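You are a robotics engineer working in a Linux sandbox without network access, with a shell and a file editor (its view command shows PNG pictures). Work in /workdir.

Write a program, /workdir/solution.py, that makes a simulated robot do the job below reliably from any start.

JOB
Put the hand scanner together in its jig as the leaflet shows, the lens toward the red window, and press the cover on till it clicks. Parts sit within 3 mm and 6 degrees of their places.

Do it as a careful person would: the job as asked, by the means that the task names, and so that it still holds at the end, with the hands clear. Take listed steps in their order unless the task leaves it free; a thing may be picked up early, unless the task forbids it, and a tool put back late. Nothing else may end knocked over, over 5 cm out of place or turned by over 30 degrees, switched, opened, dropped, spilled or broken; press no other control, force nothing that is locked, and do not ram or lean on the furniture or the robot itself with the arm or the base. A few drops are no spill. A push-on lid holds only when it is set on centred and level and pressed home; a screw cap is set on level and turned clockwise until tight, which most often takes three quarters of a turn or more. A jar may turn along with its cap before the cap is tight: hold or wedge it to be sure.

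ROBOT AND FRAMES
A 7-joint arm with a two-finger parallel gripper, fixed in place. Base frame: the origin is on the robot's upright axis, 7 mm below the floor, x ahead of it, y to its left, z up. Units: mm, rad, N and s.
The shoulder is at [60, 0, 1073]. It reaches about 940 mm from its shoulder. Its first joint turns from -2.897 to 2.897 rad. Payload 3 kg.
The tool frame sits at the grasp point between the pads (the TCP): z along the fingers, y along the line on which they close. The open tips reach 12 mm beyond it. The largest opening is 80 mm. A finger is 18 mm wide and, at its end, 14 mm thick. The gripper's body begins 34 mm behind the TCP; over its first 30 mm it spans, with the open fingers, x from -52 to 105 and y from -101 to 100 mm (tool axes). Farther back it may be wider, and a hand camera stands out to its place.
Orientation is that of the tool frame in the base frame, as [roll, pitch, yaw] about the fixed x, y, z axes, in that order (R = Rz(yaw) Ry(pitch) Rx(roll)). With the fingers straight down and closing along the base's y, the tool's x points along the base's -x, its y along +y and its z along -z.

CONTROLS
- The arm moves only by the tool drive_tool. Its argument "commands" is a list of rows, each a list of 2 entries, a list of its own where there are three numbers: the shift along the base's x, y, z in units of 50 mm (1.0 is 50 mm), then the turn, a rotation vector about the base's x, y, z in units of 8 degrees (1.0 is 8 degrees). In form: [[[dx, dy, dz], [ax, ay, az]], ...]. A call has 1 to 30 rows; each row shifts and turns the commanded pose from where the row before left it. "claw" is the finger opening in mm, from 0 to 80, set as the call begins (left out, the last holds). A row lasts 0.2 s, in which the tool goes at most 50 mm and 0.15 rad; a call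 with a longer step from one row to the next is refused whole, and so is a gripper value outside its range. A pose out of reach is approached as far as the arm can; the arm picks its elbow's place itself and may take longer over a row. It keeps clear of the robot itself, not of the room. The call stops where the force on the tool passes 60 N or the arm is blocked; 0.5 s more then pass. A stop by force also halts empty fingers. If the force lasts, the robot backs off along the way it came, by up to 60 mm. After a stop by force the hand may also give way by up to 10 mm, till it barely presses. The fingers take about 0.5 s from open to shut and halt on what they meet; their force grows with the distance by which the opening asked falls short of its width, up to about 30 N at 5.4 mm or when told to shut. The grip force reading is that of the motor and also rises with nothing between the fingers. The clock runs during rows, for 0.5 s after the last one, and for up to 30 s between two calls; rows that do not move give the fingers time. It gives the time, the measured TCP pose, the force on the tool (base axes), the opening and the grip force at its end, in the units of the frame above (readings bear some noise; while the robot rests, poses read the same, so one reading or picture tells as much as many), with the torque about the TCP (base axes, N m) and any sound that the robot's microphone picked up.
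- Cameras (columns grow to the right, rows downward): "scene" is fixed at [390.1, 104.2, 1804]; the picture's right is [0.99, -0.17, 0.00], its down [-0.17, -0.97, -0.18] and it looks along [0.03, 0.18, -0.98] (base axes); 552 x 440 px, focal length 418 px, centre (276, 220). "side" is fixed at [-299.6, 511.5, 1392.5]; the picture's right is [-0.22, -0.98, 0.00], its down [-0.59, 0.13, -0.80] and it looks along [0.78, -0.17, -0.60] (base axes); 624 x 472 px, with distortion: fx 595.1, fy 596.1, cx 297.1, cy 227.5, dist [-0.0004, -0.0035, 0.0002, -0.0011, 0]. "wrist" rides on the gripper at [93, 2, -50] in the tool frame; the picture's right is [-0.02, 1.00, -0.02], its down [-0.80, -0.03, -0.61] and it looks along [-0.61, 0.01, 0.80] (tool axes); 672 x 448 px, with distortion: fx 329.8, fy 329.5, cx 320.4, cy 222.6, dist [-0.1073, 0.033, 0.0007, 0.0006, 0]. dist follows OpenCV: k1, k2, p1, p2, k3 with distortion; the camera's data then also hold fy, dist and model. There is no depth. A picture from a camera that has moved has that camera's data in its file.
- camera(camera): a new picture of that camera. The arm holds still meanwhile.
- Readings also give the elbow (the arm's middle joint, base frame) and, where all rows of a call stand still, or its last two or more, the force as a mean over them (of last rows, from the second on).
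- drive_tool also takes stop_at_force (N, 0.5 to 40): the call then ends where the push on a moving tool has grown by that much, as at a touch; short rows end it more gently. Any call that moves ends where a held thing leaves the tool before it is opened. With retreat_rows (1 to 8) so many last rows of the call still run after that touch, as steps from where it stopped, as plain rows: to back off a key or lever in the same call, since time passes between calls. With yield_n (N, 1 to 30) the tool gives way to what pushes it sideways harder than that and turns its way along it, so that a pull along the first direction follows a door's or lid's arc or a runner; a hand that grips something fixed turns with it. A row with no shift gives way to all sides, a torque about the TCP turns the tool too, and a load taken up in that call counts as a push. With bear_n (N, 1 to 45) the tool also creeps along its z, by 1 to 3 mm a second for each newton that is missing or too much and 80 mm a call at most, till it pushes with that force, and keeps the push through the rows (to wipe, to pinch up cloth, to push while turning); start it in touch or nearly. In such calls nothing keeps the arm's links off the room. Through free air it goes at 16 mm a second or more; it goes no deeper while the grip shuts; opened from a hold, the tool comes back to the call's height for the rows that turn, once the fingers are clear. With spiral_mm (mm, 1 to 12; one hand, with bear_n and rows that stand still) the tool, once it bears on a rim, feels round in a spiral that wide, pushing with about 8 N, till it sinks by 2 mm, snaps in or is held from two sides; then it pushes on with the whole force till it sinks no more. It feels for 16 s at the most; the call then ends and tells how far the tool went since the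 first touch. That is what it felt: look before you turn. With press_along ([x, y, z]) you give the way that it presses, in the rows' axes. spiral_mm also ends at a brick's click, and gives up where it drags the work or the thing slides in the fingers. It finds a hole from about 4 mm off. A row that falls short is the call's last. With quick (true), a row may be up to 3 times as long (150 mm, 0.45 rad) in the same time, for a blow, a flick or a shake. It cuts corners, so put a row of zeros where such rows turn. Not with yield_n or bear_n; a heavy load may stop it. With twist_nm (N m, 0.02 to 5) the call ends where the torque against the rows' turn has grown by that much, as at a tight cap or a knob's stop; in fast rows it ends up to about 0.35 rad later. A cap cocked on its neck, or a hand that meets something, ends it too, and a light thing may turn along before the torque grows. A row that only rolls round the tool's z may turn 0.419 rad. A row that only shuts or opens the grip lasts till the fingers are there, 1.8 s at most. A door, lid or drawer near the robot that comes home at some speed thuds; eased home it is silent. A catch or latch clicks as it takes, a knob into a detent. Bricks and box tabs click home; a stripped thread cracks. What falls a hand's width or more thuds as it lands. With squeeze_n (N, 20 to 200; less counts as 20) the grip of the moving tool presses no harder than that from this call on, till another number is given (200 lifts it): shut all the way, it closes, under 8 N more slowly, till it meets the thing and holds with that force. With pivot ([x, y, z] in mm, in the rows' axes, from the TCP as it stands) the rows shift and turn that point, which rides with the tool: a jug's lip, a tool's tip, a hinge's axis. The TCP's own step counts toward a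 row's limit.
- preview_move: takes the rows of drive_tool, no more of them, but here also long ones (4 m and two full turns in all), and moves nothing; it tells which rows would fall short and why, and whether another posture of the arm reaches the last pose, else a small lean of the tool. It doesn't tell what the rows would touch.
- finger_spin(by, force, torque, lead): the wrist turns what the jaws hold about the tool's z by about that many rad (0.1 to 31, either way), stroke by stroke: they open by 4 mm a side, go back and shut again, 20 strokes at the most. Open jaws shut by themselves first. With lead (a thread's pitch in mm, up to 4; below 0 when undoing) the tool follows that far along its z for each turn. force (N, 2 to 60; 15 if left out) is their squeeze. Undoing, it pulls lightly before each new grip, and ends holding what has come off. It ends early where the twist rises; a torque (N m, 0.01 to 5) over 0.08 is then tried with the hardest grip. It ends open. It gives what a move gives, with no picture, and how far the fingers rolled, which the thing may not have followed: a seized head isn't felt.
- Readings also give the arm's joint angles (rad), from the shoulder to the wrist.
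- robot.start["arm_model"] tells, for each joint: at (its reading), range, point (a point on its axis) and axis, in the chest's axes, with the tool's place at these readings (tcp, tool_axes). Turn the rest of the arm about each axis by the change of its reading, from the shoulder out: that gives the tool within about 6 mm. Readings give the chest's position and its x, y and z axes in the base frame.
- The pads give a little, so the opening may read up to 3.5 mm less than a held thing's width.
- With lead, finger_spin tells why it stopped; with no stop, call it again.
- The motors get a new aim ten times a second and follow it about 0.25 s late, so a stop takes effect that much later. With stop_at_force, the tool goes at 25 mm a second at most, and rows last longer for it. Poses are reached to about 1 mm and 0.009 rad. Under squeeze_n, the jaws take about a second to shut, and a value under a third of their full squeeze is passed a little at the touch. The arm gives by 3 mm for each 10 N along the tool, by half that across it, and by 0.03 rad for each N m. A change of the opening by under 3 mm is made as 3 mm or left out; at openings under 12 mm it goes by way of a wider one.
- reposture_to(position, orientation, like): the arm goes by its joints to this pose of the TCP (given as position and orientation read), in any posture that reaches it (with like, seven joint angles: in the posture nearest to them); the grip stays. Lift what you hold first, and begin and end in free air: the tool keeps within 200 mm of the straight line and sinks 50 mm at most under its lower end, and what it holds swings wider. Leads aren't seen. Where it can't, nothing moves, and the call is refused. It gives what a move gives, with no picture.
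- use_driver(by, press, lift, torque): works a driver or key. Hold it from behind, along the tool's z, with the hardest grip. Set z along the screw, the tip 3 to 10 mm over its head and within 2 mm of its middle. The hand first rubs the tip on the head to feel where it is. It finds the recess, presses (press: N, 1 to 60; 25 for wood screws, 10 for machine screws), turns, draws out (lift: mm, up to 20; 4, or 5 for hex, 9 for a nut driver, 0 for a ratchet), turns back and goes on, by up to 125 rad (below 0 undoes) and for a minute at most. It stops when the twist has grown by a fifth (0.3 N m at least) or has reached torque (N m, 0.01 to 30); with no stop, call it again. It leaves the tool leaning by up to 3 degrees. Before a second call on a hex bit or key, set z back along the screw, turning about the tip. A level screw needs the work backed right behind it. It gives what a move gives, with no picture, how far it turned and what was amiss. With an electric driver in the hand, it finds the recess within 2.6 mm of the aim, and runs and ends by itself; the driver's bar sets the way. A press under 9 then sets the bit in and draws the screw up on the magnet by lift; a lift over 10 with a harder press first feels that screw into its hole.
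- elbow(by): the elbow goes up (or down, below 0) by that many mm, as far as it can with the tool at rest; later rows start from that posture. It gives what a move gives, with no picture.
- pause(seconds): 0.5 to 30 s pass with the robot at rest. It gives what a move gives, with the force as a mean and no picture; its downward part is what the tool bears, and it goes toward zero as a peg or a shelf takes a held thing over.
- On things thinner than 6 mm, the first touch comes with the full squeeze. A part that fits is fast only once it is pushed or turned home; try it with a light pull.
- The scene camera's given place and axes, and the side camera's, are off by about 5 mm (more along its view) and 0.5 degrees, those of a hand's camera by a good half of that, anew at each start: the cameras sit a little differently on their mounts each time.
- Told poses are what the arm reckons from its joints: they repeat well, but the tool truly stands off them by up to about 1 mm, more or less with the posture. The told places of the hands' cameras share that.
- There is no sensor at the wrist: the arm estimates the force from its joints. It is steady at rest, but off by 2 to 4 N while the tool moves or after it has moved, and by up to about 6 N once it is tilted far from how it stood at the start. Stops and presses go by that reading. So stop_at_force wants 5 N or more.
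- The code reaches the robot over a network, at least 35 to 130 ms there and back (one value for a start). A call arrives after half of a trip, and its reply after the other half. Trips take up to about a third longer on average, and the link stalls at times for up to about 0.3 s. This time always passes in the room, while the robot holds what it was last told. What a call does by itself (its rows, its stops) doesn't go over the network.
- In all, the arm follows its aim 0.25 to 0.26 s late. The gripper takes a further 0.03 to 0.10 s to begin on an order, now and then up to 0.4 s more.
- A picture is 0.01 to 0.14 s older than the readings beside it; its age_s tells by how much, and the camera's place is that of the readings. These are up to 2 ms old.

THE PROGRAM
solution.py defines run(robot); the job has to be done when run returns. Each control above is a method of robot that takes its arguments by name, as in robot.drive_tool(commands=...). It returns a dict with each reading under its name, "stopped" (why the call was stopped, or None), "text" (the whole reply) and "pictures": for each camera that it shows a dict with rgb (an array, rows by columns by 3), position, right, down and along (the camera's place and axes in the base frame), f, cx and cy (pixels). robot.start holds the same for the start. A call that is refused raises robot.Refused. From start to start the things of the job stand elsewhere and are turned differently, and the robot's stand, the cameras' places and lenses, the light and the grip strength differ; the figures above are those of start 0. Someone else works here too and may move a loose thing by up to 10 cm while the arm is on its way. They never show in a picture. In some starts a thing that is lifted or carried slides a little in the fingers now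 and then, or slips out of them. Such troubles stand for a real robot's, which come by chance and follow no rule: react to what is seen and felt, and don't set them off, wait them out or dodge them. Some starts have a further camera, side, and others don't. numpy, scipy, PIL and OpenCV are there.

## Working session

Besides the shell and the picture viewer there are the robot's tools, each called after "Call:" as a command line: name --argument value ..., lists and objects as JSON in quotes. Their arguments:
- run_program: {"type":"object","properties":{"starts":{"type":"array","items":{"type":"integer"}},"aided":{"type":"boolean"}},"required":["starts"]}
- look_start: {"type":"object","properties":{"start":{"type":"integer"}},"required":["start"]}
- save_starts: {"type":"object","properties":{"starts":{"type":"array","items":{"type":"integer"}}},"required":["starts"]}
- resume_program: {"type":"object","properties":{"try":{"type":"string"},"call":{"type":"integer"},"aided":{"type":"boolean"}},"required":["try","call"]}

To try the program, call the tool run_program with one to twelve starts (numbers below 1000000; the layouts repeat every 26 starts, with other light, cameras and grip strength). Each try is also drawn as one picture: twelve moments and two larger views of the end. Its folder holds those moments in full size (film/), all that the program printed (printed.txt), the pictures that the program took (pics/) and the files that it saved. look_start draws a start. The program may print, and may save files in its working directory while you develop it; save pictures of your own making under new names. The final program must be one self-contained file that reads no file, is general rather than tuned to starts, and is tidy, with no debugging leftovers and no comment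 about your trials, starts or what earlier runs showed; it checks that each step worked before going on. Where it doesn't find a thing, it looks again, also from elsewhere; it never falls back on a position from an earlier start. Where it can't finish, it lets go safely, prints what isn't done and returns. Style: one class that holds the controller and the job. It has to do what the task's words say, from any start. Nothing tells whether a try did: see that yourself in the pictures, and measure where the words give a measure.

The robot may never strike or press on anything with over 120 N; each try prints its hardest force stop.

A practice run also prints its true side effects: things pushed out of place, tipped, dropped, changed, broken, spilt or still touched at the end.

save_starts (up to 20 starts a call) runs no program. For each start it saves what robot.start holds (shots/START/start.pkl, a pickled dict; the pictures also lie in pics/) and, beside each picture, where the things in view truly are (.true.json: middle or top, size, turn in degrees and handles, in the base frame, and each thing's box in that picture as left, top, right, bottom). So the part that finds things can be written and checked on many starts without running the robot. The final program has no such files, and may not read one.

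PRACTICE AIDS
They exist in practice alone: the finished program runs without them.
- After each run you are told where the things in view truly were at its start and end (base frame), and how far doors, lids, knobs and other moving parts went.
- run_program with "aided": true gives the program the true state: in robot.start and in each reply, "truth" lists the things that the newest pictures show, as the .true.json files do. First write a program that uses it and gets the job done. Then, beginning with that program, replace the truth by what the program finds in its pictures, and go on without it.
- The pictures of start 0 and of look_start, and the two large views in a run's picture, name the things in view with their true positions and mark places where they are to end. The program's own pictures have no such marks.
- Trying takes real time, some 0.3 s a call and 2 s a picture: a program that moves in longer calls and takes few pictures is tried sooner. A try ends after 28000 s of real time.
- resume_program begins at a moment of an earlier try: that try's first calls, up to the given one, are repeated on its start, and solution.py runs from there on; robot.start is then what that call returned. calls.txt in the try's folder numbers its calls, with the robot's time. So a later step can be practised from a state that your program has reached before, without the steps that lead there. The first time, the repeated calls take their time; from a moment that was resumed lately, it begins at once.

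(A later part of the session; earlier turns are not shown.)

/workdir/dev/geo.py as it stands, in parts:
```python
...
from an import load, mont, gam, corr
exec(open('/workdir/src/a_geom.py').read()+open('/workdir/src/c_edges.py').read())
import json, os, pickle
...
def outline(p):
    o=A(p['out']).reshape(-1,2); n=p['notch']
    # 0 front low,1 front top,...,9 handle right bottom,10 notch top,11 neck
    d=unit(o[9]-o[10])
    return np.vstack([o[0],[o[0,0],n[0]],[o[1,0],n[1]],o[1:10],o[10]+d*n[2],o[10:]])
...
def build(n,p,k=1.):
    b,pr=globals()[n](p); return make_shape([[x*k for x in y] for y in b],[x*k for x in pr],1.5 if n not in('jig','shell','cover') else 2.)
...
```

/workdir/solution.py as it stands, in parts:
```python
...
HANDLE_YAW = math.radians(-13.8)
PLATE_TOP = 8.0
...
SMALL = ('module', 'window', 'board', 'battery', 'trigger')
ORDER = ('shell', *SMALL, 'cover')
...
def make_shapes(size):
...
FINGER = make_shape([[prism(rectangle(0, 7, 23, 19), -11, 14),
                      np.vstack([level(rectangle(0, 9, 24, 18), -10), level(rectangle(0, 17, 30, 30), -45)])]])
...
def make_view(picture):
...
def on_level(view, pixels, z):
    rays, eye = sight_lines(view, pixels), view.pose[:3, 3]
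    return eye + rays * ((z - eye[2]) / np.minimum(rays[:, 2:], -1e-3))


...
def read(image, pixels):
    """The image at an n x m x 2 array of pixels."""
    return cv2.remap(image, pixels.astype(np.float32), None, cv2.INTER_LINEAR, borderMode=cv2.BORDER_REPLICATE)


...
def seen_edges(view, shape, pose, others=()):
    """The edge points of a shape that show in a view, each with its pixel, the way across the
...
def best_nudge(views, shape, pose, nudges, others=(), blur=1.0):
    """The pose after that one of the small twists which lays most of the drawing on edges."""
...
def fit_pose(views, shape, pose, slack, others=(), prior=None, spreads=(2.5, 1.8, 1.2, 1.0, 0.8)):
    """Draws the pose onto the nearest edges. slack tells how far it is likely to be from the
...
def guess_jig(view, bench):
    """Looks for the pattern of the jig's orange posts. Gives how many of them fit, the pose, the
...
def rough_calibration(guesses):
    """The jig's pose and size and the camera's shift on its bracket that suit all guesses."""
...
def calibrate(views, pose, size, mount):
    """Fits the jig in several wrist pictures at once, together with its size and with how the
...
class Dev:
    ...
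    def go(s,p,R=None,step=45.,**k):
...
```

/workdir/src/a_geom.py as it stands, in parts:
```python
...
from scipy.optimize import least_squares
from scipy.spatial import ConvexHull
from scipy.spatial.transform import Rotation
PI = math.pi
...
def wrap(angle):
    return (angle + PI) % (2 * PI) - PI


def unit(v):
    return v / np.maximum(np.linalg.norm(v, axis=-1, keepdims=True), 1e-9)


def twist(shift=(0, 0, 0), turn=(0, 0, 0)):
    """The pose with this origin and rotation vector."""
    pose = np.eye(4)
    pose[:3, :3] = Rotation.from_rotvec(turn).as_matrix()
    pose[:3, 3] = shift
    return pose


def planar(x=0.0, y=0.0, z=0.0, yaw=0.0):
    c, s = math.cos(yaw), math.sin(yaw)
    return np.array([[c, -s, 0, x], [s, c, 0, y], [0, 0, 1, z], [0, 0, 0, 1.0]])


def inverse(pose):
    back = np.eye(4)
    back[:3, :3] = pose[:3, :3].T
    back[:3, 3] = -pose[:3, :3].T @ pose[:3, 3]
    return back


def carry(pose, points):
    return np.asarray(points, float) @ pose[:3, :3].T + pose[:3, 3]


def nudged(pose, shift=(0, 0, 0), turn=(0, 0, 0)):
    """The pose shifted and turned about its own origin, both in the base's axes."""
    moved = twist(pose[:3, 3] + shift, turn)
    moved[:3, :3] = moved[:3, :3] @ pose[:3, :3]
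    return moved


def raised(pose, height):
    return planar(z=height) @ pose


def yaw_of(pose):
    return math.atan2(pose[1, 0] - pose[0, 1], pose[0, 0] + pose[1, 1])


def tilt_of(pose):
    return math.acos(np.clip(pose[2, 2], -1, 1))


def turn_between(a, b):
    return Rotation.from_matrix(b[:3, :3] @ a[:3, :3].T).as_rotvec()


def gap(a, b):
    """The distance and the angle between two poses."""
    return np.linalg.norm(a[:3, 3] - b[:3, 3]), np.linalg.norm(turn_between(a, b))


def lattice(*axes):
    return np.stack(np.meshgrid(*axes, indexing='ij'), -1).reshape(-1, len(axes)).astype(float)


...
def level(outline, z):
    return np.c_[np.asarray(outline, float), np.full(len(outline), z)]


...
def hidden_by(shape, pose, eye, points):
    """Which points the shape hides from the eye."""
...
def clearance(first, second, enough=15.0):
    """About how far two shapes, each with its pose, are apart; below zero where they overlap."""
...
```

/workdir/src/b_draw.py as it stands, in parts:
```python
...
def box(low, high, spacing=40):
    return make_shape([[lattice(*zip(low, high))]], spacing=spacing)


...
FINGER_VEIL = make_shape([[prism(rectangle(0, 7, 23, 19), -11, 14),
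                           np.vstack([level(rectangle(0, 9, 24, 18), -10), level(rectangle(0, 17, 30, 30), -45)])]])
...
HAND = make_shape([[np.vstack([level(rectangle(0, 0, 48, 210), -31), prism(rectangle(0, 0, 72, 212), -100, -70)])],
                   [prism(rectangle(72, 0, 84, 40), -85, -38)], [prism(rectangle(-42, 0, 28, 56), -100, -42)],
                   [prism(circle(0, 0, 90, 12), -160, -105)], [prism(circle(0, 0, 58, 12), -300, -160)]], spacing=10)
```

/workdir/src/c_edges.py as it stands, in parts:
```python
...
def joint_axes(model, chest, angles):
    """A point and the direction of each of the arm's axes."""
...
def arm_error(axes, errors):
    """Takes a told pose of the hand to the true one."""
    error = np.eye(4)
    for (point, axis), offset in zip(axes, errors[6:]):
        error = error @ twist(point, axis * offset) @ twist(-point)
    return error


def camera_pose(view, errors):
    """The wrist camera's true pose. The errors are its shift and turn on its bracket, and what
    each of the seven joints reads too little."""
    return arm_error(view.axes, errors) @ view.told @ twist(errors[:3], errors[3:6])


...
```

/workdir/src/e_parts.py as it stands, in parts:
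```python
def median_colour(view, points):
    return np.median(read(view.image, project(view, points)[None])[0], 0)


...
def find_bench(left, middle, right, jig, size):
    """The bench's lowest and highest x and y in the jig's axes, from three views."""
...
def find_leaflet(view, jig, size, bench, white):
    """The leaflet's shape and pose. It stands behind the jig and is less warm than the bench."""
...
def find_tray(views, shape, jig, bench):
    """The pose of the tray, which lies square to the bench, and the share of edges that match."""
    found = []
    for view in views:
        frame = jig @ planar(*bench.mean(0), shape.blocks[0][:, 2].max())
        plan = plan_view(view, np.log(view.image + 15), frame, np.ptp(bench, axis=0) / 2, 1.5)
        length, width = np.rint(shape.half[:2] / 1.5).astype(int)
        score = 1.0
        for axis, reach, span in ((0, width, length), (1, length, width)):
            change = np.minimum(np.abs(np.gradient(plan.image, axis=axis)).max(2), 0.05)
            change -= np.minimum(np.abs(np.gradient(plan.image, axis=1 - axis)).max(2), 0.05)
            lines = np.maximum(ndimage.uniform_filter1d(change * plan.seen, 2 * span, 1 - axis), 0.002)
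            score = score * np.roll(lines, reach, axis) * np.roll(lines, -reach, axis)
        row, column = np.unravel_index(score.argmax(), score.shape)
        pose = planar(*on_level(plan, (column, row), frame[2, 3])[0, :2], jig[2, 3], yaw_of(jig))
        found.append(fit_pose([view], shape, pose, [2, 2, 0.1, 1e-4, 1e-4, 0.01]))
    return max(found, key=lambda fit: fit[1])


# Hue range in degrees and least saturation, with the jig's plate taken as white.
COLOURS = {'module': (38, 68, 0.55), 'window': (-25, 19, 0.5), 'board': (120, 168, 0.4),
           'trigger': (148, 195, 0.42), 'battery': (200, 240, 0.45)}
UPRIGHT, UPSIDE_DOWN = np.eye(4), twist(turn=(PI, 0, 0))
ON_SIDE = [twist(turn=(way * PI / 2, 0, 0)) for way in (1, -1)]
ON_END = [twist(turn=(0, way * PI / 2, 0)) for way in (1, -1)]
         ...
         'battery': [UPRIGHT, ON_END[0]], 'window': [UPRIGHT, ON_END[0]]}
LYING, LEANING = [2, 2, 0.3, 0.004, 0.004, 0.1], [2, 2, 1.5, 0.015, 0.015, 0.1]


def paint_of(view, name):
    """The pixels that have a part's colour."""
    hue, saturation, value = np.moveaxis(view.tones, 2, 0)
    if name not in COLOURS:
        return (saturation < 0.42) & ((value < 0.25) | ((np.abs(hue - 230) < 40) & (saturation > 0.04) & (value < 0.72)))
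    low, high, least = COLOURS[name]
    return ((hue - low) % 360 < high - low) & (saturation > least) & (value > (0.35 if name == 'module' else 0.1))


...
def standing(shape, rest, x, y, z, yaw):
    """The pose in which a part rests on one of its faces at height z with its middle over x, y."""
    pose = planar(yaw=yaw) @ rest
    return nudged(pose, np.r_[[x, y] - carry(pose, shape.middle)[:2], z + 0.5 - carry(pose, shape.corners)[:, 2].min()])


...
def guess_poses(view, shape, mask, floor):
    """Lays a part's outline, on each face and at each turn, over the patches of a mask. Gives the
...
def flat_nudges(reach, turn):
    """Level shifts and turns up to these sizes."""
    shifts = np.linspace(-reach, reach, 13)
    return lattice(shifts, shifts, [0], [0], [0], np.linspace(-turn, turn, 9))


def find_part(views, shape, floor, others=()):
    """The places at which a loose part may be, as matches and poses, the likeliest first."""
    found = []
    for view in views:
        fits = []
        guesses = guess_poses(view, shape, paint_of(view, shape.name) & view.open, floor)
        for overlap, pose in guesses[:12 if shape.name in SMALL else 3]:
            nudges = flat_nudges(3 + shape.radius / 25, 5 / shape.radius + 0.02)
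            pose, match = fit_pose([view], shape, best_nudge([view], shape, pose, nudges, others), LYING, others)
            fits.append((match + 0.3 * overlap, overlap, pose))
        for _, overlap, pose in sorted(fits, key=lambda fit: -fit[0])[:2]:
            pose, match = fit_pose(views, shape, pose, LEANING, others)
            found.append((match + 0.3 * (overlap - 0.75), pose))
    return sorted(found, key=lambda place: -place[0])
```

View /workdir/v/a.png

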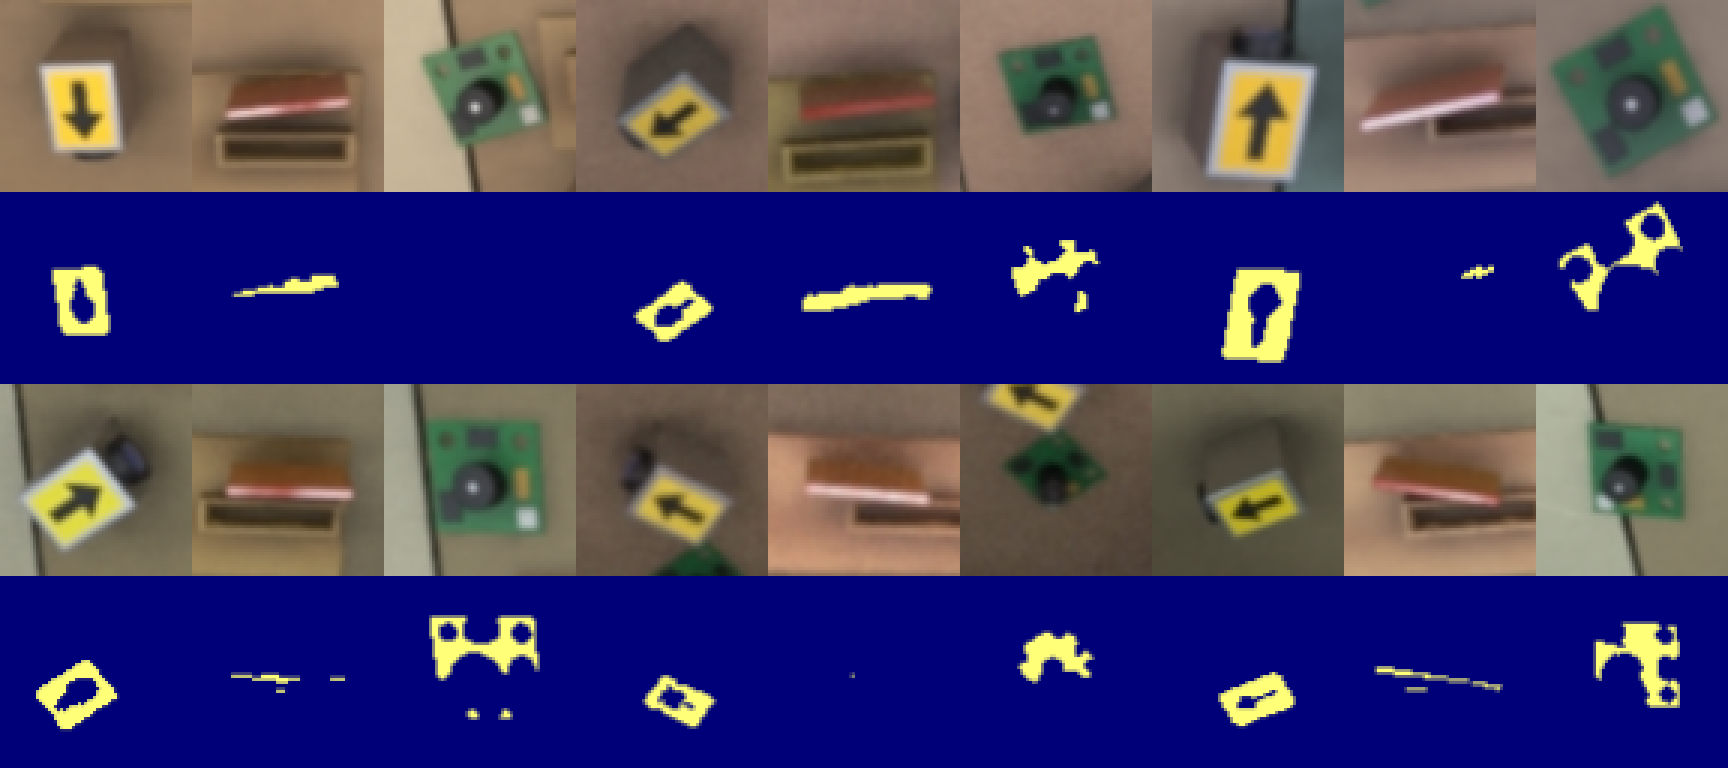

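```bash
cd /workdir && python3 - <<'E'
s=open('src/e_parts.py').read()
s=s.replace('''# Hue range in degrees and least saturation, with the jig's plate taken as white.
COLOURS = {'module': (38, 68, 0.55), 'window': (-25, 19, 0.5), 'board': (120, 168, 0.4),
           'trigger': (148, 195, 0.42), 'battery': (200, 240, 0.45)}
''','''# Hue range in degrees and least saturation, with the jig's plate taken as white: as a rule, and
# where glare or what lies behind pales the colour.
COLOURS = {'module': [(38, 68, 0.55), (40, 68, 0.4)], 'window': [(-25, 19, 0.5), (-30, 24, 0.42)],
           'board': [(120, 168, 0.4), (90, 170, 0.2)], 'trigger': [(148, 195, 0.42), (145, 195, 0.3)],
           'battery': [(200, 240, 0.45), (200, 240, 0.33)]}
''')
s=s.replace("def paint_of(view, name):","def paint_of(view, name, pale=True):").replace("COLOURS[name]\n","COLOURS[name][pale]\n")
s=s.replace('''        guesses = guess_poses(view, shape, paint_of(view, shape.name) & view.open, floor)
''','''        guesses = guess_poses(view, shape, paint_of(view, shape.name, pale) & view.open, floor)
''')
s=s.replace('''    found = []
    for view in views:
        fits = []
''','''    found = []
    for view, pale in itertools.product(views, range(1 + (shape.name in COLOURS))):
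        fits = []
''')
s=s.replace('''            pose, match = fit_pose(views, shape, pose, LEANING, others)
            found''','''            pose, match = right_way_round(views, shape, fit_pose(views, shape, pose, LEANING, others)[0], others)
            found''')
s=s.replace('''def find_part(''','''def right_way_round(views, shape, pose, others):
    """Tries the turns in which a part has much the same outline. Gives the best pose and its match."""
    count = {'module': 2, 'board': 4}.get(shape.name, 1)
    return max((fit_pose(views, shape, pose @ planar(yaw=2 * PI * i / count), LYING, others, spreads=(2, 1.3, 1, 0.8))
                for i in range(count)), key=lambda fit: fit[1])


def find_part(''')
s+='''

# ---------------------------------------------------------------------------- seats and grips

# Where each part sits, the shell in the jig and the others in the shell, and how far it sinks
# from where it first could touch its guides.
SEATS = {'shell': (0, 0, PLATE_TOP, 0, 16), 'module': (27.7, 63.5, 3.0, 0, 12.5), 'window': (60.0, 63.5, 3.0, 0, 11.5),
         'board': (-19.6, 62.5, 21.6, 0, 8.5), 'battery': (-38.0, -44.5, 3.0, HANDLE_YAW, 12.5),
         'trigger': (-18.4, 17.1, 11.7, 0, 14.5), 'cover': (0, 0, 25.8, 0, 7)}
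TIP = 12.0
DOWN = np.diag([-1.0, 1.0, -1.0, 1.0])


def grip_faces(name):
    """Pairs of faces to grip: their middle, the turn that puts y across them, their distance, half
    their extent in x and z, the places along x to try, and how much a grip there is disliked."""
    across, flat, along_handle = (0, 0, PI / 2), (PI / 2, 0, 0), (0, 0, PI / 2 + HANDLE_YAW)
    casing = [((-25.4, 6.2, 12.9), along_handle, 46, (12, 12.4), [0, -12, -23, -30, -45, -70], 0),
              ((22, 63.5, 12.9), (0, 0, 0), 58, (12, 12.4), [3, 10, 36], 1)]
    knob = [((0, -2.2, 9.7), (0, 0, yaw), 14.6, (6, 7.4), [0], 0) for yaw in np.arange(12) * PI / 12]
    return {'shell': casing, 'cover': casing,
            'module': [((2.8, 0, 27), across, 41.6, (10, 11.4), [0, -3, 3], 0),
                       ((0, 0, 19.5), (0, 0, 0), 27.3, (18, 19), [0, -7, 7], 0),
                       ((0, 0, 19.5), flat, 38.5, (18, 13.6), [0], 1)],
            'window': [((0, 0, 20.4), across, 3, (20.3, 20.3), [0, -8, 8], 0),
                       ((0, 0, 20.4), (0, 0, 0), 40.5, (9, 20.3), [0], 2),
                       ((0, 0, 20.4), flat, 40.5, (9, 20.3), [0], 2)],
            'board': knob + [((0, 0, 1.4), turn, width, (18, 9), [0], 3) for turn, width in (((0, 0, 0), 36.7), (across, 39.1))],
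            'battery': [((0, 0, 20), across, 20.3, (35, 19.5), [0, -5, 5, -14, 14], 0),
                        ((0, 0, 20), (0, 0, 0), 70.4, (10, 19.5), [0], 2),
                        ((0, 0, 20), flat, 39, (10, 35), [0], 2)],
            'trigger': [((17, -6.8, 13.7), (0, 0, 0), 22.6, (12, 13.1), [0, 3], 0),
                        ((10.9, 1.4, 13.7), (0, 0, PI / 2 + 0.127), 36, (7, 13.1), [-2], 2),
                        ((15, -6, 13.7), flat, 26.2, (14, 11), [0], 1)]}[name]


def make_grips(name, size):
    """Every way to hold a part: the tool's pose in the part's axes, the width, and a cost."""
    grips = []
    for middle, turn, width, half, places, cost in grip_faces(name):
        bites = np.arange(7, min(2 * size * half[1] - 1.5, 21), 1.5 if name == 'window' else 2)
        for pitch, way, place, bite in itertools.product(np.arange(36) * PI / 18, (0, PI), places, bites):
            edge = size / max(abs(math.sin(pitch)) / half[0], abs(math.cos(pitch)) / half[1])
            hold = (twist(size * np.array(middle), turn) @ twist((size * place, 0, 0), (0, pitch, 0)) @ DOWN
                    @ planar(z=bite - edge - TIP, yaw=way))
            grips.append(Record(hold=hold, width=size * width, cost=cost + abs(place) / 20 + (13 / bite) ** 2))
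    return grips
'''
open('src/e_parts.py','w').write(s)
E
cat > src/f_job.py <<'E'


# ----------------------------------------------------------------------------------- the job

class Assembler:
    """Drives the arm and does the job. A step that did not work raises RuntimeError."""

    def __init__(self, robot):
        start = robot.start
        self.robot, self.arm, self.chest = robot, start['arm_model'], twist(start['chest position'])
        self.shoulder = carry(self.chest, self.arm['point'][0])
        self.errors = np.zeros(13)
        self.note(start)
        self.aim = self.told
        self.bracket = inverse(self.told) @ make_view(start['pictures']['wrist']).told
        self.jig = self.size = self.bench = self.white = self.held = None
        self.shapes, self.grips, self.fixtures, self.poses = {}, {}, {}, {}
        self.failed = []
        self.clicked = False

    # ------------------------------------------------------------------------------- moving

    def note(self, reply):
        self.reply = reply
        self.axes = joint_axes(self.arm, self.chest, reply['joint angles'])
        self.told = twist(reply['position'], Rotation.from_euler('xyz', reply['orientation']).as_rotvec())

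    @property
    def tool(self):
        return arm_error(self.axes, self.errors) @ self.told

    def posture(self, tool):
        """A tool pose as position, lean and heading, the heading counted as the last joint can turn."""
        lean = unit(np.cross((0, 0, -1), tool[:3, 2])) * tilt_of(tool @ DOWN)
        easy = math.atan2(*(tool[:3, 3] - self.shoulder)[1::-1]) - np.mean(self.arm['range'][6])
        return np.r_[tool[:3, 3], lean[:2], easy + wrap(yaw_of(twist(turn=-lean) @ tool @ DOWN) - easy)]

    @staticmethod
    def steps(postures, stride):
        """Tool poses from the first posture through the others, a row apart."""
        poses = []
        for a, b in zip(postures, postures[1:]):
            count = math.ceil(max(np.linalg.norm((b - a)[:3]), 320 * np.linalg.norm((b - a)[3:])) / stride)
            poses += [twist(p[:3], (*p[3:5], 0)) @ planar(yaw=p[5]) @ DOWN for p in np.linspace(a, b, count + 1)[1:]]
        return poses

    def follow(self, aims, settle=0, **options):
        """Commands these told poses row by row. Gives why the arm stopped early, if it did."""
        aims = [self.aim, *aims]
        aims += aims[-1:] * max(settle, len(aims) < 2)
        for first in range(0, len(aims) - 1, 30):
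            part = aims[first:first + 31]
            rows = [[((b - a)[:3, 3] / 50).tolist(), (turn_between(a, b) / math.radians(8)).tolist()]
                    for a, b in zip(part, part[1:])]
            self.note(self.robot.drive_tool(commands=rows, **options))
            self.aim = part[-1]
            if self.reply['stopped']:
                way = unit((part[-1] - part[0])[:3, 3])
                self.aim = nudged(part[0], way * (way @ (self.told - part[0])[:3, 3]))
            distance, angle = gap(self.aim, self.told)
            if (distance > 3 or angle > 0.02) and np.linalg.norm(self.reply['contact_force']) < 6:
                self.aim = self.told
            if self.reply['stopped']:
                break
        return self.reply['stopped']

    def shift(self, by, stride=30, **options):
        return self.follow(self.steps([self.posture(self.aim), self.posture(nudged(self.aim, by))], stride), **options)

    def move(self, goal, stride=30, **options):
        told = self.told @ inverse(self.tool) @ goal
        return self.follow(self.steps([self.posture(self.aim), self.posture(told)], stride), **options)

    def set_claw(self, opening):
        self.follow([], 3, claw=float(np.clip(opening, 0, 80)))

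    def strain(self, tool):
        """What it costs the arm to hold this pose; infinite beyond its reach."""
        x, z = tool[:3, 0], tool[:3, 2]
        wrist = tool[:3, 3] - 207 * z - self.shoulder
        outward = unit(wrist - (wrist @ z) * z)
        stretch = np.linalg.norm(wrist - 88 * outward)
        low, high = self.arm['range'][6]
        spare = (high - low) / 2 - abs(wrap(math.atan2(outward @ tool[:3, 1], -outward @ x) - (low + high) / 2))
        if not 230 < stretch < 709 or spare < 0.08:
            return math.inf
        return max(0, stretch - 690) / 10 + 4 * max(0, 0.3 - spare)

    def things(self, *left_out):
        """The shapes and poses of all that is known to stand about."""
        known = {**self.fixtures, **{name: (self.shapes[name], pose) for name, pose in self.poses.items()}}
        return [thing for name, thing in known.items() if name not in left_out]

    @staticmethod
    def fingers(tool, opening, shape=FINGER):
        return [(shape, tool @ planar(yaw=side) @ planar(y=opening / 2)) for side in (0, PI)]

    def room_at(self, tool, opening):
        """The least distance of the hand and its load from anything else."""
        moving, things = [(HAND, tool), *self.fingers(tool, opening)], self.things('left', 'right')
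        if self.held:
            moving.append((self.shapes[self.held.name], tool @ self.held.pose))
        return min((clearance(a, b) for a in moving for b in things), default=15)

    def travel(self, goal, **options):
        """Goes to a pose in free air by the plainest way that keeps clear of everything."""
        start, end = self.posture(self.tool), self.posture(goal)
        opening = max(self.reply['grip_width'], options.get('claw', 0))
        needed = min(11, self.room_at(self.tool, opening), self.room_at(goal, opening)) - 1
        best = (-math.inf, [start, end])
        for lift, front in ((None, math.inf), *itertools.product((0, 30, 80), (math.inf, -20, -90))):
            route = [start, start.copy(), end.copy(), end]
            for point in route[1:3]:
                point[2] = point[2] if lift is None else max(start[2], end[2]) + lift
                point[:3] -= self.jig[:3, 1] * max(0, carry(inverse(self.jig), point[:3])[1] - front)
            room = needed
            for tool in self.steps(route, 20)[:-1]:
                room = min(room, self.room_at(tool, opening), math.inf if self.strain(tool) < math.inf else needed - 3)
                if room <= best[0]:
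                    break
            best = max(best, (room, route), key=lambda way: way[0])
            if room >= needed:
                break
        back = self.told @ inverse(self.tool)
        stopped = self.follow([back @ tool for tool in self.steps(best[1], 30 if self.held else 40)], 2, **options)
        distance, angle = gap(self.tool, goal)
        if stopped or distance > 8 or angle > 0.06:
            raise RuntimeError(f'the arm did not get where it was sent ({stopped or "out of reach"})')

    # ------------------------------------------------------------------------------ looking

    def snap(self):
        view = make_view(self.robot.camera(camera='wrist')['pictures']['wrist'])
        self.told = view.told @ inverse(self.bracket)
        view.axes, view.tool = self.axes, self.tool
        view.screens = self.fingers(self.tool, self.reply['grip_width'], FINGER_VEIL)
        return self.develop(view)

    def develop(self, view):
        """Gives a view its true pose, its colours, and the mask of where loose parts may show."""
        view.pose = camera_pose(view, self.errors)
        if self.bench is not None:
            view.tones = cv2.cvtColor(np.float32(view.image / self.white), cv2.COLOR_RGB2HSV)
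            rows, columns = (np.arange(1.5, count, 4) for count in view.image.shape[:2])
            spots = on_level(view, lattice(rows, columns)[:, ::-1], self.jig[2, 3] + 12)
            places = carry(inverse(self.jig), spots)[:, :2]
            free = ((places > self.bench[0] - (150, 20)) & (places < self.bench[1] + (150, 40))).all(1)
            for shape, pose in (*view.screens, self.fixtures['leaflet'], self.fixtures['jig']):
                free &= ~hidden_by(shape, pose, view.pose[:3, 3], spots)
            view.open = cv2.resize(np.uint8(free.reshape(len(rows), -1)), view.image.shape[1::-1]) > 0
        return view

    def look_at(self, point, distance, heading=0.0, tilt=0.65):
        """A picture of a point, looking so far from straight down and turned so far from the jig's y."""
        pitch = math.atan2(-self.bracket[0, 2], self.bracket[2, 2])
        for steeper, turn in itertools.product((0, 0.2, -0.2, 0.4), (0, 0.4, -0.4, 0.8, -0.8)):
            tool = planar(yaw=yaw_of(self.jig) + PI / 2 + heading + turn) @ twist(turn=(0, pitch - tilt - steeper, 0)) @ DOWN
            tool = nudged(tool, point - carry(tool @ self.bracket, (0, 0, distance)))
            if self.strain(tool) < math.inf and self.room_at(tool, 80) > 10:
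                self.travel(tool, claw=80)
                break
        return self.snap()

    def find_jig(self):
        """Roughly, in the fixed cameras' pictures or else by looking round with the hand."""
        def glances():
            yield [make_view(picture) for picture in self.robot.start['pictures'].values()]
            first = math.atan2(*(self.tool[:3, 3] - self.shoulder)[1::-1])
            for azimuth in np.clip(first + np.array([0, 0.6, -0.6, 1.2, -1.2, 1.8, -1.8]), -2.7, 2.7):
                self.move(planar(*self.shoulder, azimuth) @ planar(x=420) @ DOWN, settle=2)
                yield [self.snap()]

        for views in glances():
            guess = max((guess_jig(view, BENCH_HEIGHT) for view in views), key=lambda guess: guess.score)
            if guess.score > 3.8:
                self.jig = guess.pose
                self.move(self.jig @ planar(0, -150, 330, PI / 2) @ DOWN, settle=2)
                guess = guess_jig(self.snap(), BENCH_HEIGHT)
                if guess.score > 3.8:
                    self.jig = guess.pose
                    return
        raise RuntimeError('the jig is nowhere to be seen')

    def survey(self):
        """Measures the jig, the robot's own errors and the surroundings, and looks for the parts."""
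        self.find_jig()
        zoom = self.robot.start['pictures']['wrist']['f'] / 335
        wide = [self.look_at(carry(self.jig, (x, 0, 0)), 360 * zoom, tilt=0.7) for x in (-330, -165, 330, 165, 0)]
        close = [self.look_at(carry(self.jig, (0, -10, 8)), distance * zoom, heading, tilt)
                 for heading, tilt, distance in ((0, 0.25, 250), (0, 0.95, 235), (-1.3, 0.65, 220),
                                                 (1.3, 0.65, 220), (2.6, 0.65, 220))]
        guesses = [guess_jig(view, BENCH_HEIGHT) for view in wide[-1:] + close]
        guesses = [guess for guess in guesses if guess.score > 3.8]
        if len(guesses) < 3:
            raise RuntimeError('the jig does not show in enough pictures')
        self.jig, self.size, self.errors, match = calibrate(wide + close, *rough_calibration(guesses))
        self.say('calibrated', match, self.size, self.errors[:3], self.jig[2, 3])  # DEV
        if match < 0.45:
            raise RuntimeError('the pictures of the jig do not agree')
        self.shapes = make_shapes(self.size)
        self.grips = {name: make_grips(name, self.size) for name in ORDER}
        plate = level(lattice(range(-70, 70, 5), range(-90, 90, 5)), PLATE_TOP)
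        self.white = median_colour(wide[-1], carry(self.jig, self.size * plate))
        self.bench = (left, _), (right, back) = find_bench(wide[0], wide[-1], wide[2], self.jig, self.size)
        self.fixtures = {'jig': (self.shapes['jig'], self.jig),
                         'leaflet': find_leaflet(wide[-1], self.jig, self.size, self.bench, self.white),
                         'bench': (box((-900, -500, -60), (900, 500, 0), 200), self.jig),
                         'wall': (box((-900, back, 0), (900, back + 300, 900), 200), self.jig),
                         'left': (box((-900, -500, 0), (left - 20, back, CLUTTER), 100), self.jig),
                         'right': (box((right + 20, -500, 0), (900, back, CLUTTER), 100), self.jig)}
        tray, match = find_tray(wide, self.shapes['tray'], self.jig, self.bench)
        if match > 0.35:
            self.fixtures['tray'] = (self.shapes['tray'], tray)
        self.take_stock([self.develop(view) for view in wide + close[-3:]])

    def floor(self, point):
        """The height of the bare surface under a point."""
        for name in ('jig', 'tray'):
            if name in self.fixtures:
                shape, pose = self.fixtures[name]
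                if (np.abs(carry(inverse(pose), point))[:2] < shape.half[:2]).all():
                    return pose[2, 3] + shape.blocks[0][:, 2].max()
        return self.jig[2, 3]

    def screens(self, name):
        return self.things(name, 'bench', 'wall', 'left', 'right')

    def take_stock(self, views):
        """Looks in these views for every part whose place is not known."""
        for name in ('shell', 'cover', *SMALL):
            if name not in self.poses:
                for match, pose in find_part(views, self.shapes[name], self.floor, self.screens(name))[:1]:
                    self.say('found', name, match, self.off(name, pose))  # DEV
                    if match > 0.55:
                        self.poses[name] = pose

    def search(self):
        """Looks the bench over more closely, from two sides, till every part is found."""
        for (heading, tilt), y, x in itertools.product(((0, 0.5), (1.4, 0.7)), (150, -50), (-360, -200, 0, 200, 360)):
            if len(self.poses) < len(ORDER):
                self.take_stock([self.look_at(carry(self.jig, (x, y if x else y / 3, 0)), 280, heading, tilt)])

    def refit(self, name, views, slack=LEANING):
        """Follows a part from where it was into the last view and sharpens its pose with all."""
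        shape, screens = self.shapes[name], self.screens(name)
        pose = best_nudge(views[-1:], shape, self.poses[name], flat_nudges(3, 3 / shape.radius), screens)
        pose = fit_pose(views, shape, pose, slack if len(views) > 1 else LYING, screens)[0]
        match = fit_pose(views[-1:], shape, pose, LYING, screens, spreads=(0.8,))[1]
        self.say('refit', name, match, (pose - self.poses[name])[:3, 3], math.degrees(tilt_of(pose)))  # DEV
        self.show(views[-1], name, pose)  # DEV
        if match < 0.45:
            del self.poses[name]
            self.take_stock(views[-1:])
            raise RuntimeError(f'the {name} is not where it was')
        self.poses[name] = pose

    def refit_held(self, view):
        """Measures how the held part lies in the fingers. Gives how far that has changed."""
        name, tool = self.held.name, view.tool
        shape, screens, before = self.shapes[name], self.screens(name), tool @ self.held.pose
        sight = unit(carry(before, shape.middle) - view.pose[:3, 3])
        pad = tool[:3, 1]
        ways = np.array([np.r_[pad, 0, 0, 0], np.r_[unit(np.cross(pad, sight)), 0, 0, 0],
                         np.r_[np.cross(pad, (before - tool)[:3, 3]), pad]])
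        nudges = lattice(np.linspace(-2, 2, 9), np.linspace(-6, 6, 25), np.linspace(-4, 4, 17) / shape.radius) @ ways
        pose = best_nudge([view], shape, before, nudges, screens)
        slack = np.diag(np.square([3, 3, 3, 0.03, 0.03, 0.03]))
        if gap(pose, before)[0] < 1.5:
            slack[:3, :3] -= (9 - 0.3 ** 2) * np.outer(sight, sight)
        pose, match = fit_pose([view], shape, pose, slack, screens)
        self.say('held', name, match, (inverse(tool) @ pose - self.held.pose)[:3, 3], np.degrees(turn_between(self.held.pose, inverse(tool) @ pose)))  # DEV
        self.show(view, name, pose)  # DEV
        if match < 0.4:
            raise RuntimeError(f'the {name} does not lie in the fingers as it should')
        self.held.pose = inverse(tool) @ pose
        return np.linalg.norm(carry(pose, shape.corners) - carry(before, shape.corners), axis=1).max()

    # ----------------------------------------------------------------------------- planning

    def seats(self, name):
        """The poses in which a part is home: two if it is the same either way round."""
        x, y, z, yaw, _ = SEATS[name]
        seat = (self.jig if name == 'shell' else self.poses['shell']) @ planar(*self.size * np.array([x, y, z]), yaw)
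        return [seat, seat @ planar(yaw=PI)] if name in ('window', 'battery') else [seat]

    def seated(self, name):
        if name not in self.poses or 'shell' not in self.poses:
            return False
        middle = twist(self.shapes[name].middle)
        distance, angle = min((gap(seat @ middle, self.poses[name] @ middle) for seat in self.seats(name)),
                              key=lambda miss: miss[1])
        return distance < 2.5 and angle < math.radians(5 if name in SMALL else 1.5)

    def crowding(self, tool, openings, things):
        """The cost of bringing the hand to a pose among these things, and the best of the openings."""
        room = min(clearance((HAND, tool), thing) for thing in things)
        if room < 1:
            return math.inf, None
        solid = [thing for thing in things if all(thing is not self.fixtures[side] for side in ('left', 'right'))]
        best = (math.inf, None)
        for rank, opening in enumerate(openings):
            least = min(clearance(finger, thing, 3) for finger in self.fingers(tool, opening) for thing in solid)
            if least < 0.6:
                break
            best = min(best, (0.4 * (3 - least) ** 2 + 0.7 * (len(openings) - 1 - rank) ** 2, opening))
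        return best[0] + max(0, 10 - room) / 5, best[1]

    def transfers(self, name, start, goal, count=1, bare=False):
        """The best grips for taking a part from one pose to another; with bare, only the bench
        counts at the goal."""
        def ease(grip):
            take, put = start @ grip.hold, goal @ grip.hold
            leans = np.array([tilt_of(take @ DOWN), tilt_of(put @ DOWN)])
            if leans.max() > 1.25:
                return math.inf
            failures = sum(distance < 15 and angle < 0.3 for distance, angle in (gap(take, tool) for tool in self.failed))
            return grip.cost + 4 * leans @ leans + 3 * failures + self.strain(take) + (0 if bare else self.strain(put))

        shape, things, plans = self.shapes[name], self.things(name), []
        for cost, grip in sorted(((ease(grip), grip) for grip in self.grips[name]), key=lambda pair: pair[0]):
            if cost >= (plans[count - 1].cost if len(plans) >= count else math.inf):
                break
            if min(clearance(finger, (shape, UPRIGHT)) for finger in self.fingers(grip.hold, grip.width + 4)) < 0.6:
                continue
            taking, opening = self.crowding(start @ grip.hold, np.minimum(grip.width + np.array([6, 11, 18]), 80), things)
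            for drop in np.arange(0, 7 * self.size) if name == 'window' and taking < math.inf else [0]:
                putting = self.crowding(raised(goal, drop) @ grip.hold, [max(grip.width + 5, 12)],
                                        [self.fixtures['bench']] if bare else things)[0]
                if taking + putting < math.inf:
                    plans.append(Record(cost=cost + taking + putting + drop / 4, grip=grip, opening=opening, goal=goal, drop=drop))
            plans.sort(key=lambda plan: plan.cost)
        return plans[:count]

    def free_spots(self, name):
        """Level places on the bench or the jig with the most room about them, near ones first."""
        crowd = [(self.shapes['shell'], self.seats('shell')[0]), *self.screens(name)]
        taken = KDTree(np.vstack([carry(pose, shape.points)[::2, :2] for shape, pose in crowd]))
        places = lattice(np.arange(-330, 331, 15), np.arange(self.bench[0, 1] + 55, 60, 15), [0])
        spots = carry(self.jig, places)
        free = np.minimum(taken.query(spots[:, :2])[0], places[:, 1] - self.bench[0, 1])
        score = (np.minimum(free, self.shapes[name].radius + 35) - np.linalg.norm(spots - self.poses[name][:3, 3], axis=1) / 40
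                 - np.maximum(np.linalg.norm((spots - self.shoulder)[:, :2], axis=1) - 700, 0))
        chosen = []
        for spot in spots[np.argsort(-score)]:
            if len(chosen) < 8 and all(math.dist(spot, other) > 28 for other in chosen):
                chosen.append(spot)
        return chosen

    def plan_aside(self, name):
        """A plan for setting a part down in the open, if it can be such that it then can go home."""
        shape, start, things = self.shapes[name], self.poses[name], self.things(name)
        crowd = [(self.shapes['shell'], self.seats('shell')[0]), *self.screens(name)]
        homeward = yaw_of(self.jig) + SEATS[name][3]
        for rest in (UPRIGHT, *ON_SIDE, *ON_END):
            plans = self.transfers(name, start, standing(shape, rest, *self.jig[:3, 3], 0), 25, bare=True)
            for spot in self.free_spots(name) if plans else ():
                found = []
                for turn in np.arange(-6, 6) * PI / 6:
                    goal = standing(shape, rest, *spot[:2], self.floor(spot), homeward + turn)
                    if min(clearance((shape, raised(goal, 3)), thing) for thing in crowd) < 2.5:
                        continue
                    for plan in plans:
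                        tool = goal @ plan.grip.hold
                        cost = plan.cost + turn ** 2 + self.strain(tool)
                        if cost < min((other.cost for other in found), default=math.inf):
                            cost += self.crowding(tool, [min(plan.grip.width + 8, 80)], things)[0]
                            found.append(Record(**{**vars(plan), 'cost': cost, 'goal': goal, 'drop': 0}))
                best = min(found, key=lambda plan: plan.cost, default=None)
                if best and best.cost < math.inf:
                    return best
        raise RuntimeError(f'there is no way to take the {name} as it lies')

    def in_the_way(self, name):
        """The loose parts that lie where this one has to go."""
        return [other for other in self.poses if other != name and not self.seated(other) and any(
            clearance((self.shapes[name], raised(self.seats(name)[0], height)), (self.shapes[other], self.poses[other])) < 4
            for height in (0, 20))]

    # ----------------------------------------------------------------------------- handling

    def pick(self, name, plan):
        """Looks at the part on the way down to it, grips it and lifts it."""
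        grip, views = plan.grip, []
        for height in (110, 50):
            self.travel(raised(self.poses[name] @ grip.hold, height), claw=80)
            views.append(self.snap())
            self.refit(name, views)
        tool = self.poses[name] @ grip.hold
        self.move(raised(tool, 30), claw=float(plan.opening), settle=2)
        if self.move(tool, 5, stop_at_force=6, settle=2):
            self.failed.append(tool)
            raise RuntimeError(f'the hand met something on its way to the {name}')
        self.refit(name, [*views, self.snap()])
        self.set_claw(0)
        self.say('grip', self.reply['grip_width'], grip.width, self.reply['gripper_force'], self.reply['contact_force'])  # DEV
        if not -4.5 < self.reply['grip_width'] - grip.width < 2.5:
            self.failed.append(tool)
            self.set_claw(plan.opening)
            raise RuntimeError(f'the fingers did not close on the {name}')
        self.held = Record(name=name, pose=inverse(self.tool) @ self.poses.pop(name), width=grip.width)
        if self.shift((0, 0, 8), 4) or self.shift((0, 0, 30), 15, settle=2):
            raise RuntimeError(f'the {name} did not come up')
        self.refit_held(self.snap())

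    def let_go(self):
        """Opens just enough and goes straight up."""
        self.set_claw(max(self.held.width + 5, 12))
        self.poses[self.held.name], self.held = self.tool @ self.held.pose, None
        self.shift((0, 0, 25), 8)

    def lower(self, goal, depth):
        """Takes the held part down onto a pose, trimming its course till it is within depth of it.
        Gives how far above that pose it came to rest."""
        tool = goal @ inverse(self.held.pose)
        self.move(raised(tool, depth + 8), 8, settle=2)
        for height in (6, 4.5, 3, 1.5):
            self.shift((raised(goal, depth + height) - self.tool @ self.held.pose)[:3, 3], settle=1)
        self.say('aimed', (inverse(goal) @ self.tool @ self.held.pose)[:3, 3], np.degrees(turn_between(goal, self.tool @ self.held.pose)))  # DEV
        self.shift((0, 0, -depth - 1.5 - self.over), 2, stop_at_force=6)
        self.say('lowered', (inverse(goal) @ self.tool @ self.held.pose)[:3, 3], bool(self.reply['stopped']), self.reply['contact_force'])  # DEV
        return (self.tool @ self.held.pose)[2, 3] - goal[2, 3]

    def set_aside(self, name):
        plan = self.plan_aside(name)
        self.say('aside', name, plan.cost, (inverse(self.jig) @ plan.goal)[:3, 3], plan.grip.width, math.degrees(tilt_of(self.poses[name] @ plan.grip.hold @ DOWN)))  # DEV
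        self.pick(name, plan)
        self.travel(raised(plan.goal, 30) @ inverse(self.held.pose))
        self.refit_held(self.snap())
        self.over = 6
        self.lower(plan.goal, 0)
        self.let_go()

    def insert(self, name, plan, way):
        """Takes the held part to its seat, lets it in and looks whether it sits."""
        depth, views = self.size * SEATS[name][4], []
        for height in (depth + 60, depth + 12):
            self.travel(raised(self.seats(name)[way], height) @ inverse(self.held.pose))
            views.append(self.snap())
            self.refit_held(views[-1])
            views[-1].screens.append((self.shapes[name], self.tool @ self.held.pose))
            if name != 'shell':
                self.refit('shell', views, SITTING)
        self.over = 0 if plan.drop else 5
        for miss in ((0, 0), (0.7, 0), (-0.7, 0), (0, 0.7), (0, -0.7), (1.4, 0), (-1.4, 0)):
            goal = nudged(self.seats(name)[way], self.tool[:3, :2] @ miss + (0, 0, plan.drop))
            if self.lower(goal, depth - plan.drop) < (5 if name == 'cover' else 2):
                break
            self.refit_held(self.snap())
        else:
            raise RuntimeError(f'the {name} does not go in')
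        self.refit_held(self.snap())  # DEV
        self.let_go()
        self.poses[name] = raised(self.poses[name], -plan.drop)
        self.inspect(name)

    def inspect(self, name):
        views = []
        for height in (15, 70):
            self.shift((0, 0, height), settle=2, claw=80 if views else 50)
            views.append(self.snap())
        self.refit(name, views)
        self.say('sits', name, [(inverse(seat) @ self.poses[name])[:3, 3] for seat in self.seats(name)[:1]], self.seated(name))  # DEV

    def advance(self, name):
        """Brings a part one step nearer its seat."""
        if name not in self.poses:
            self.search()
        if name not in self.poses:
            raise RuntimeError(f'the {name} is nowhere to be seen')
        for other in self.in_the_way(name):
            self.set_aside(other)
        plans = [(plan, way) for way, seat in enumerate(self.seats(name)) for plan in self.transfers(name, self.poses[name], seat)]
        if not plans:
            self.set_aside(name)
            return
        plan, way = min(plans, key=lambda pair: pair[0].cost)
        self.say('PLAN', name, plan.cost, plan.grip.width, plan.opening, plan.drop, plan.grip.hold[:3, 3], math.degrees(tilt_of(plan.grip.hold @ DOWN)), math.degrees(yaw_of(inverse(self.jig) @ plan.goal @ plan.grip.hold @ DOWN)))  # DEV
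        self.pick(name, plan)
        self.insert(name, plan, way)

    def press_cover(self):
        top = self.poses['cover'] @ planar(*self.size * np.array([-15, 25, 24.8]), PI / 2)
        tool = planar(*top[:3, 3], yaw_of(top)) @ planar(z=TIP) @ DOWN
        self.travel(raised(tool, 25), claw=0)
        self.shift((0, 0, -35), 4, stop_at_force=6)
        for _ in range(14):
            self.shift((0, 0, -2), 1, settle=2)
            self.say('press', self.tool[2, 3] - self.jig[2, 3], self.reply['contact_force'])  # DEV
            if self.reply['contact_force'][2] > 48:
                break
        self.shift((0, 0, 45))
        self.inspect('cover')

    def work(self):
        self.survey()
        self.search()
        for name in ORDER:
            for _ in range(3):
                self.advance(name)
                if self.seated(name) or name == 'cover' and gap(self.poses[name], self.seats(name)[0])[0] < 8:
                    break
            else:
                raise RuntimeError('stuck')
        self.press_cover()


def run(robot):
    Assembler(robot).work()
E
python3 - <<'E'
s=open('/workdir/src/e_parts.py').read()
s=s.replace("TIP = 12.0\n","TIP = 12.0\nBENCH_HEIGHT = 740.0\nCLUTTER = 40.0\n")
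s=s.replace("LYING, LEANING = [2, 2, 0.3, 0.004, 0.004, 0.1], [2, 2, 1.5, 0.015, 0.015, 0.1]\n","LYING, LEANING = [2, 2, 0.3, 0.004, 0.004, 0.1], [2, 2, 1.5, 0.015, 0.015, 0.1]\nSITTING = [2, 2, 1, 0.001, 0.001, 0.02]\n")
open('/workdir/src/e_parts.py','w').write(s)
s=open('/workdir/src/a_geom.py').read()
s=s.replace("import ConvexHull","import ConvexHull, KDTree")
open('/workdir/src/a_geom.py','w').write(s)
E
cat > dev/tail.py <<'E'


import pickle, time, traceback, os
NAMES={'lower scanner shell':'shell','silver scan module':'module','blue battery pack':'battery','red scanner window':'window','green circuit board':'board','teal scanner trigger':'trigger','scanner cover':'cover','scanner leaflet':'leaflet'}
PLAIN=('time_s','position','orientation','contact_force','moment','grip_width','gripper_force','joint angles','elbow','joints allow','chest')
def _f(x):
    if isinstance(x,(bool,np.bool_)): return str(x)
    if isinstance(x,(float,np.floating)): return f'{x:.2f}'
    if isinstance(x,(list,tuple,np.ndarray)): return '['+' '.join(f'{v:.1f}' if isinstance(v,(float,np.floating)) else _f(v) for v in x)+']'
    return str(x)
class Spy:
    def __init__(s,robot): s.r=robot; s.start=robot.start; s.Refused=robot.Refused; s.n=0; s.truth={}; s.calls=[]; s.out=open('say.txt','w'); s.see(robot.start)
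    def see(s,o):
        for x in o.get('truth') or (): s.truth[NAMES.get(x['name'],x['name'])]=x
    def __getattr__(s,name):
        def call(**k):
            o=getattr(s.r,name)(**k); s.n+=1; s.see(o); s.calls.append((name,k,dict(o)))
            if name!='camera':
                odd=[l for l in o['text'].split('\n') if l and not l.startswith(PLAIN) and 'changed by as much' not in l]
                if odd: print(s.n,'  !!',' / '.join(odd)[:220],file=s.out,flush=True)
            return o
        return call
class DevAssembler(Assembler):
    shown=[]
    def say(s,*a): print(s.robot.n,*map(_f,a),file=s.robot.out,flush=True)
    def off(s,name,pose):
        t=s.robot.truth.get(name)
        if not t: return [(inverse(s.jig)@pose)[:3,3],[math.degrees(yaw_of(inverse(s.jig)@pose)),math.degrees(tilt_of(pose))]]
        return ['true',carry(pose,s.shapes[name].middle)-t['centre'],math.degrees(wrap(yaw_of(pose)-math.radians(t['yaw']))),t['tilt']]
    def show(s,view,name,pose):
        s.shown.append((view.n,name,pose,seen_edges(view,s.shapes[name],pose,s.screens(name)).pixels))
    def snap(s):
        v=super().snap(); v.n=s.robot.n; return v
def run(robot):
    spy=Spy(robot); a=DevAssembler(spy); a.shown=[]; t=time.process_time()
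    try: a.work()
    except Exception: print(traceback.format_exc()[-400:]); a.say(traceback.format_exc())
    finally:
        a.say('cpu',time.process_time()-t)
        pickle.dump(dict(start=dict(robot.start),calls=spy.calls,shown=a.shown,jig=a.jig,size=a.size,errors=a.errors,poses=a.poses,white=a.white),open('log.pkl','wb'))
E
cat > build.sh <<'E'
#!/bin/bash
# ./build.sh  -> dev version ; ./build.sh final -> stripped
cd /workdir
if [ "$1" = final ]; then cat src/[a-f]_*.py | grep -v '# DEV' > solution.py; else cat src/[a-f]_*.py dev/tail.py > solution.py; fi
python3 -c "import solution" && wc -l solution.py
E
chmod +x build.sh && ./build.sh
```

```text
1369 solution.py
```

Call:
run_program --starts '[0]' --aided true

```text
start 0: the program ran to its end; ended at 66 s after 26 calls; force stops 0; side effects: none; picture: runs/010_start0/film.png
truly, at the start (base frame, mm): lower scanner shell middle [388.0, 549.0, 761.0], turned 58.0 degrees; silver scan module middle [321.0, 704.0, 764.0], turned 120.0 degrees; blue battery pack middle [209.0, 621.0, 764.0], turned 11.0 degrees; red scanner window middle [694.0, 178.0, 769.0], turned 50.0 degrees; green circuit board middle [750.0, 72.0, 755.0], turned 87.0 degrees; teal scanner trigger middle [633.0, 170.0, 759.0], turned 177.0 degrees; scanner cover middle [627.0, 303.0, 758.0], turned -38.0 degrees; scanner leaflet middle [617.0, 581.0, 893.0], turned -43.0 degrees
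truly, at the end (base frame, mm): lower scanner shell middle [329.0, 564.0, 761.0], turned 58.0 degrees; silver scan module middle [321.0, 704.0, 764.0], turned 120.0 degrees; blue battery pack middle [209.0, 621.0, 764.0], turned 11.0 degrees; red scanner window middle [694.0, 178.0, 769.0], turned 50.0 degrees; green circuit board middle [750.0, 72.0, 755.0], turned 87.0 degrees; teal scanner trigger middle [633.0, 170.0, 759.0], turned 177.0 degrees; scanner cover middle [627.0, 303.0, 758.0], turned -38.0 degrees; scanner leaflet middle [617.0, 581.0, 893.0], turned -43.0 degrees; steel roller middle [113.0, 780.0, 771.0], turned 47.0 degrees; steel roller middle [71.0, 736.0, 771.0], turned -133.0 degrees; blue brake roller middle [28.0, 691.0, 771.0], turned -133.0 degrees; steel roller middle [-15.0, 644.0, 771.0], turned 47.0 degrees
truly, parts that move: brown order box inner wall turns from 90 (shut) to 0 (open) degrees: -0 at the start, -0 to -0 on the way, -0 at the end; brown order box wall top turns from 90 (shut) to 0 (open) degrees: -0 at the start, -0 to -0 on the way, -0 at the end; brown order box front wall turns from 90 (shut) to 0 (open) degrees: -0 at the start, -0 to -0 on the way, -0 at the end; brown order box left front ear turns from 90 (shut) to 0 (open) degrees: -0 at the start, -0 to -0 on the way, -0 at the end; brown order box right front ear turns from 90 (shut) to 0 (open) degrees: -0 at the start, -0 to -0 on the way, -0 at the end; light switch rocker turns from -7 (shut) to 7 (open) degrees: 7 at the start, 7 to 7 on the way, 7 at the end
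ne 1320, in work
    self.advance(name)
    ~~~~~~~~~~~~^^^^^^
  File "solution.py", line 1299, in advance
    self.pick(name, plan)
    ~~~~~~~~~^^^^^^^^^^^^
  File "solution.py", line 1208, in pick
    self.refit(name, views)
    ~~~~~~~~~~^^^^^^^^^^^^^
  File "solution.py", line 1075, in refit
    raise RuntimeError(f'the {name} is not where it was')
RuntimeError: the shell is not where it was
```

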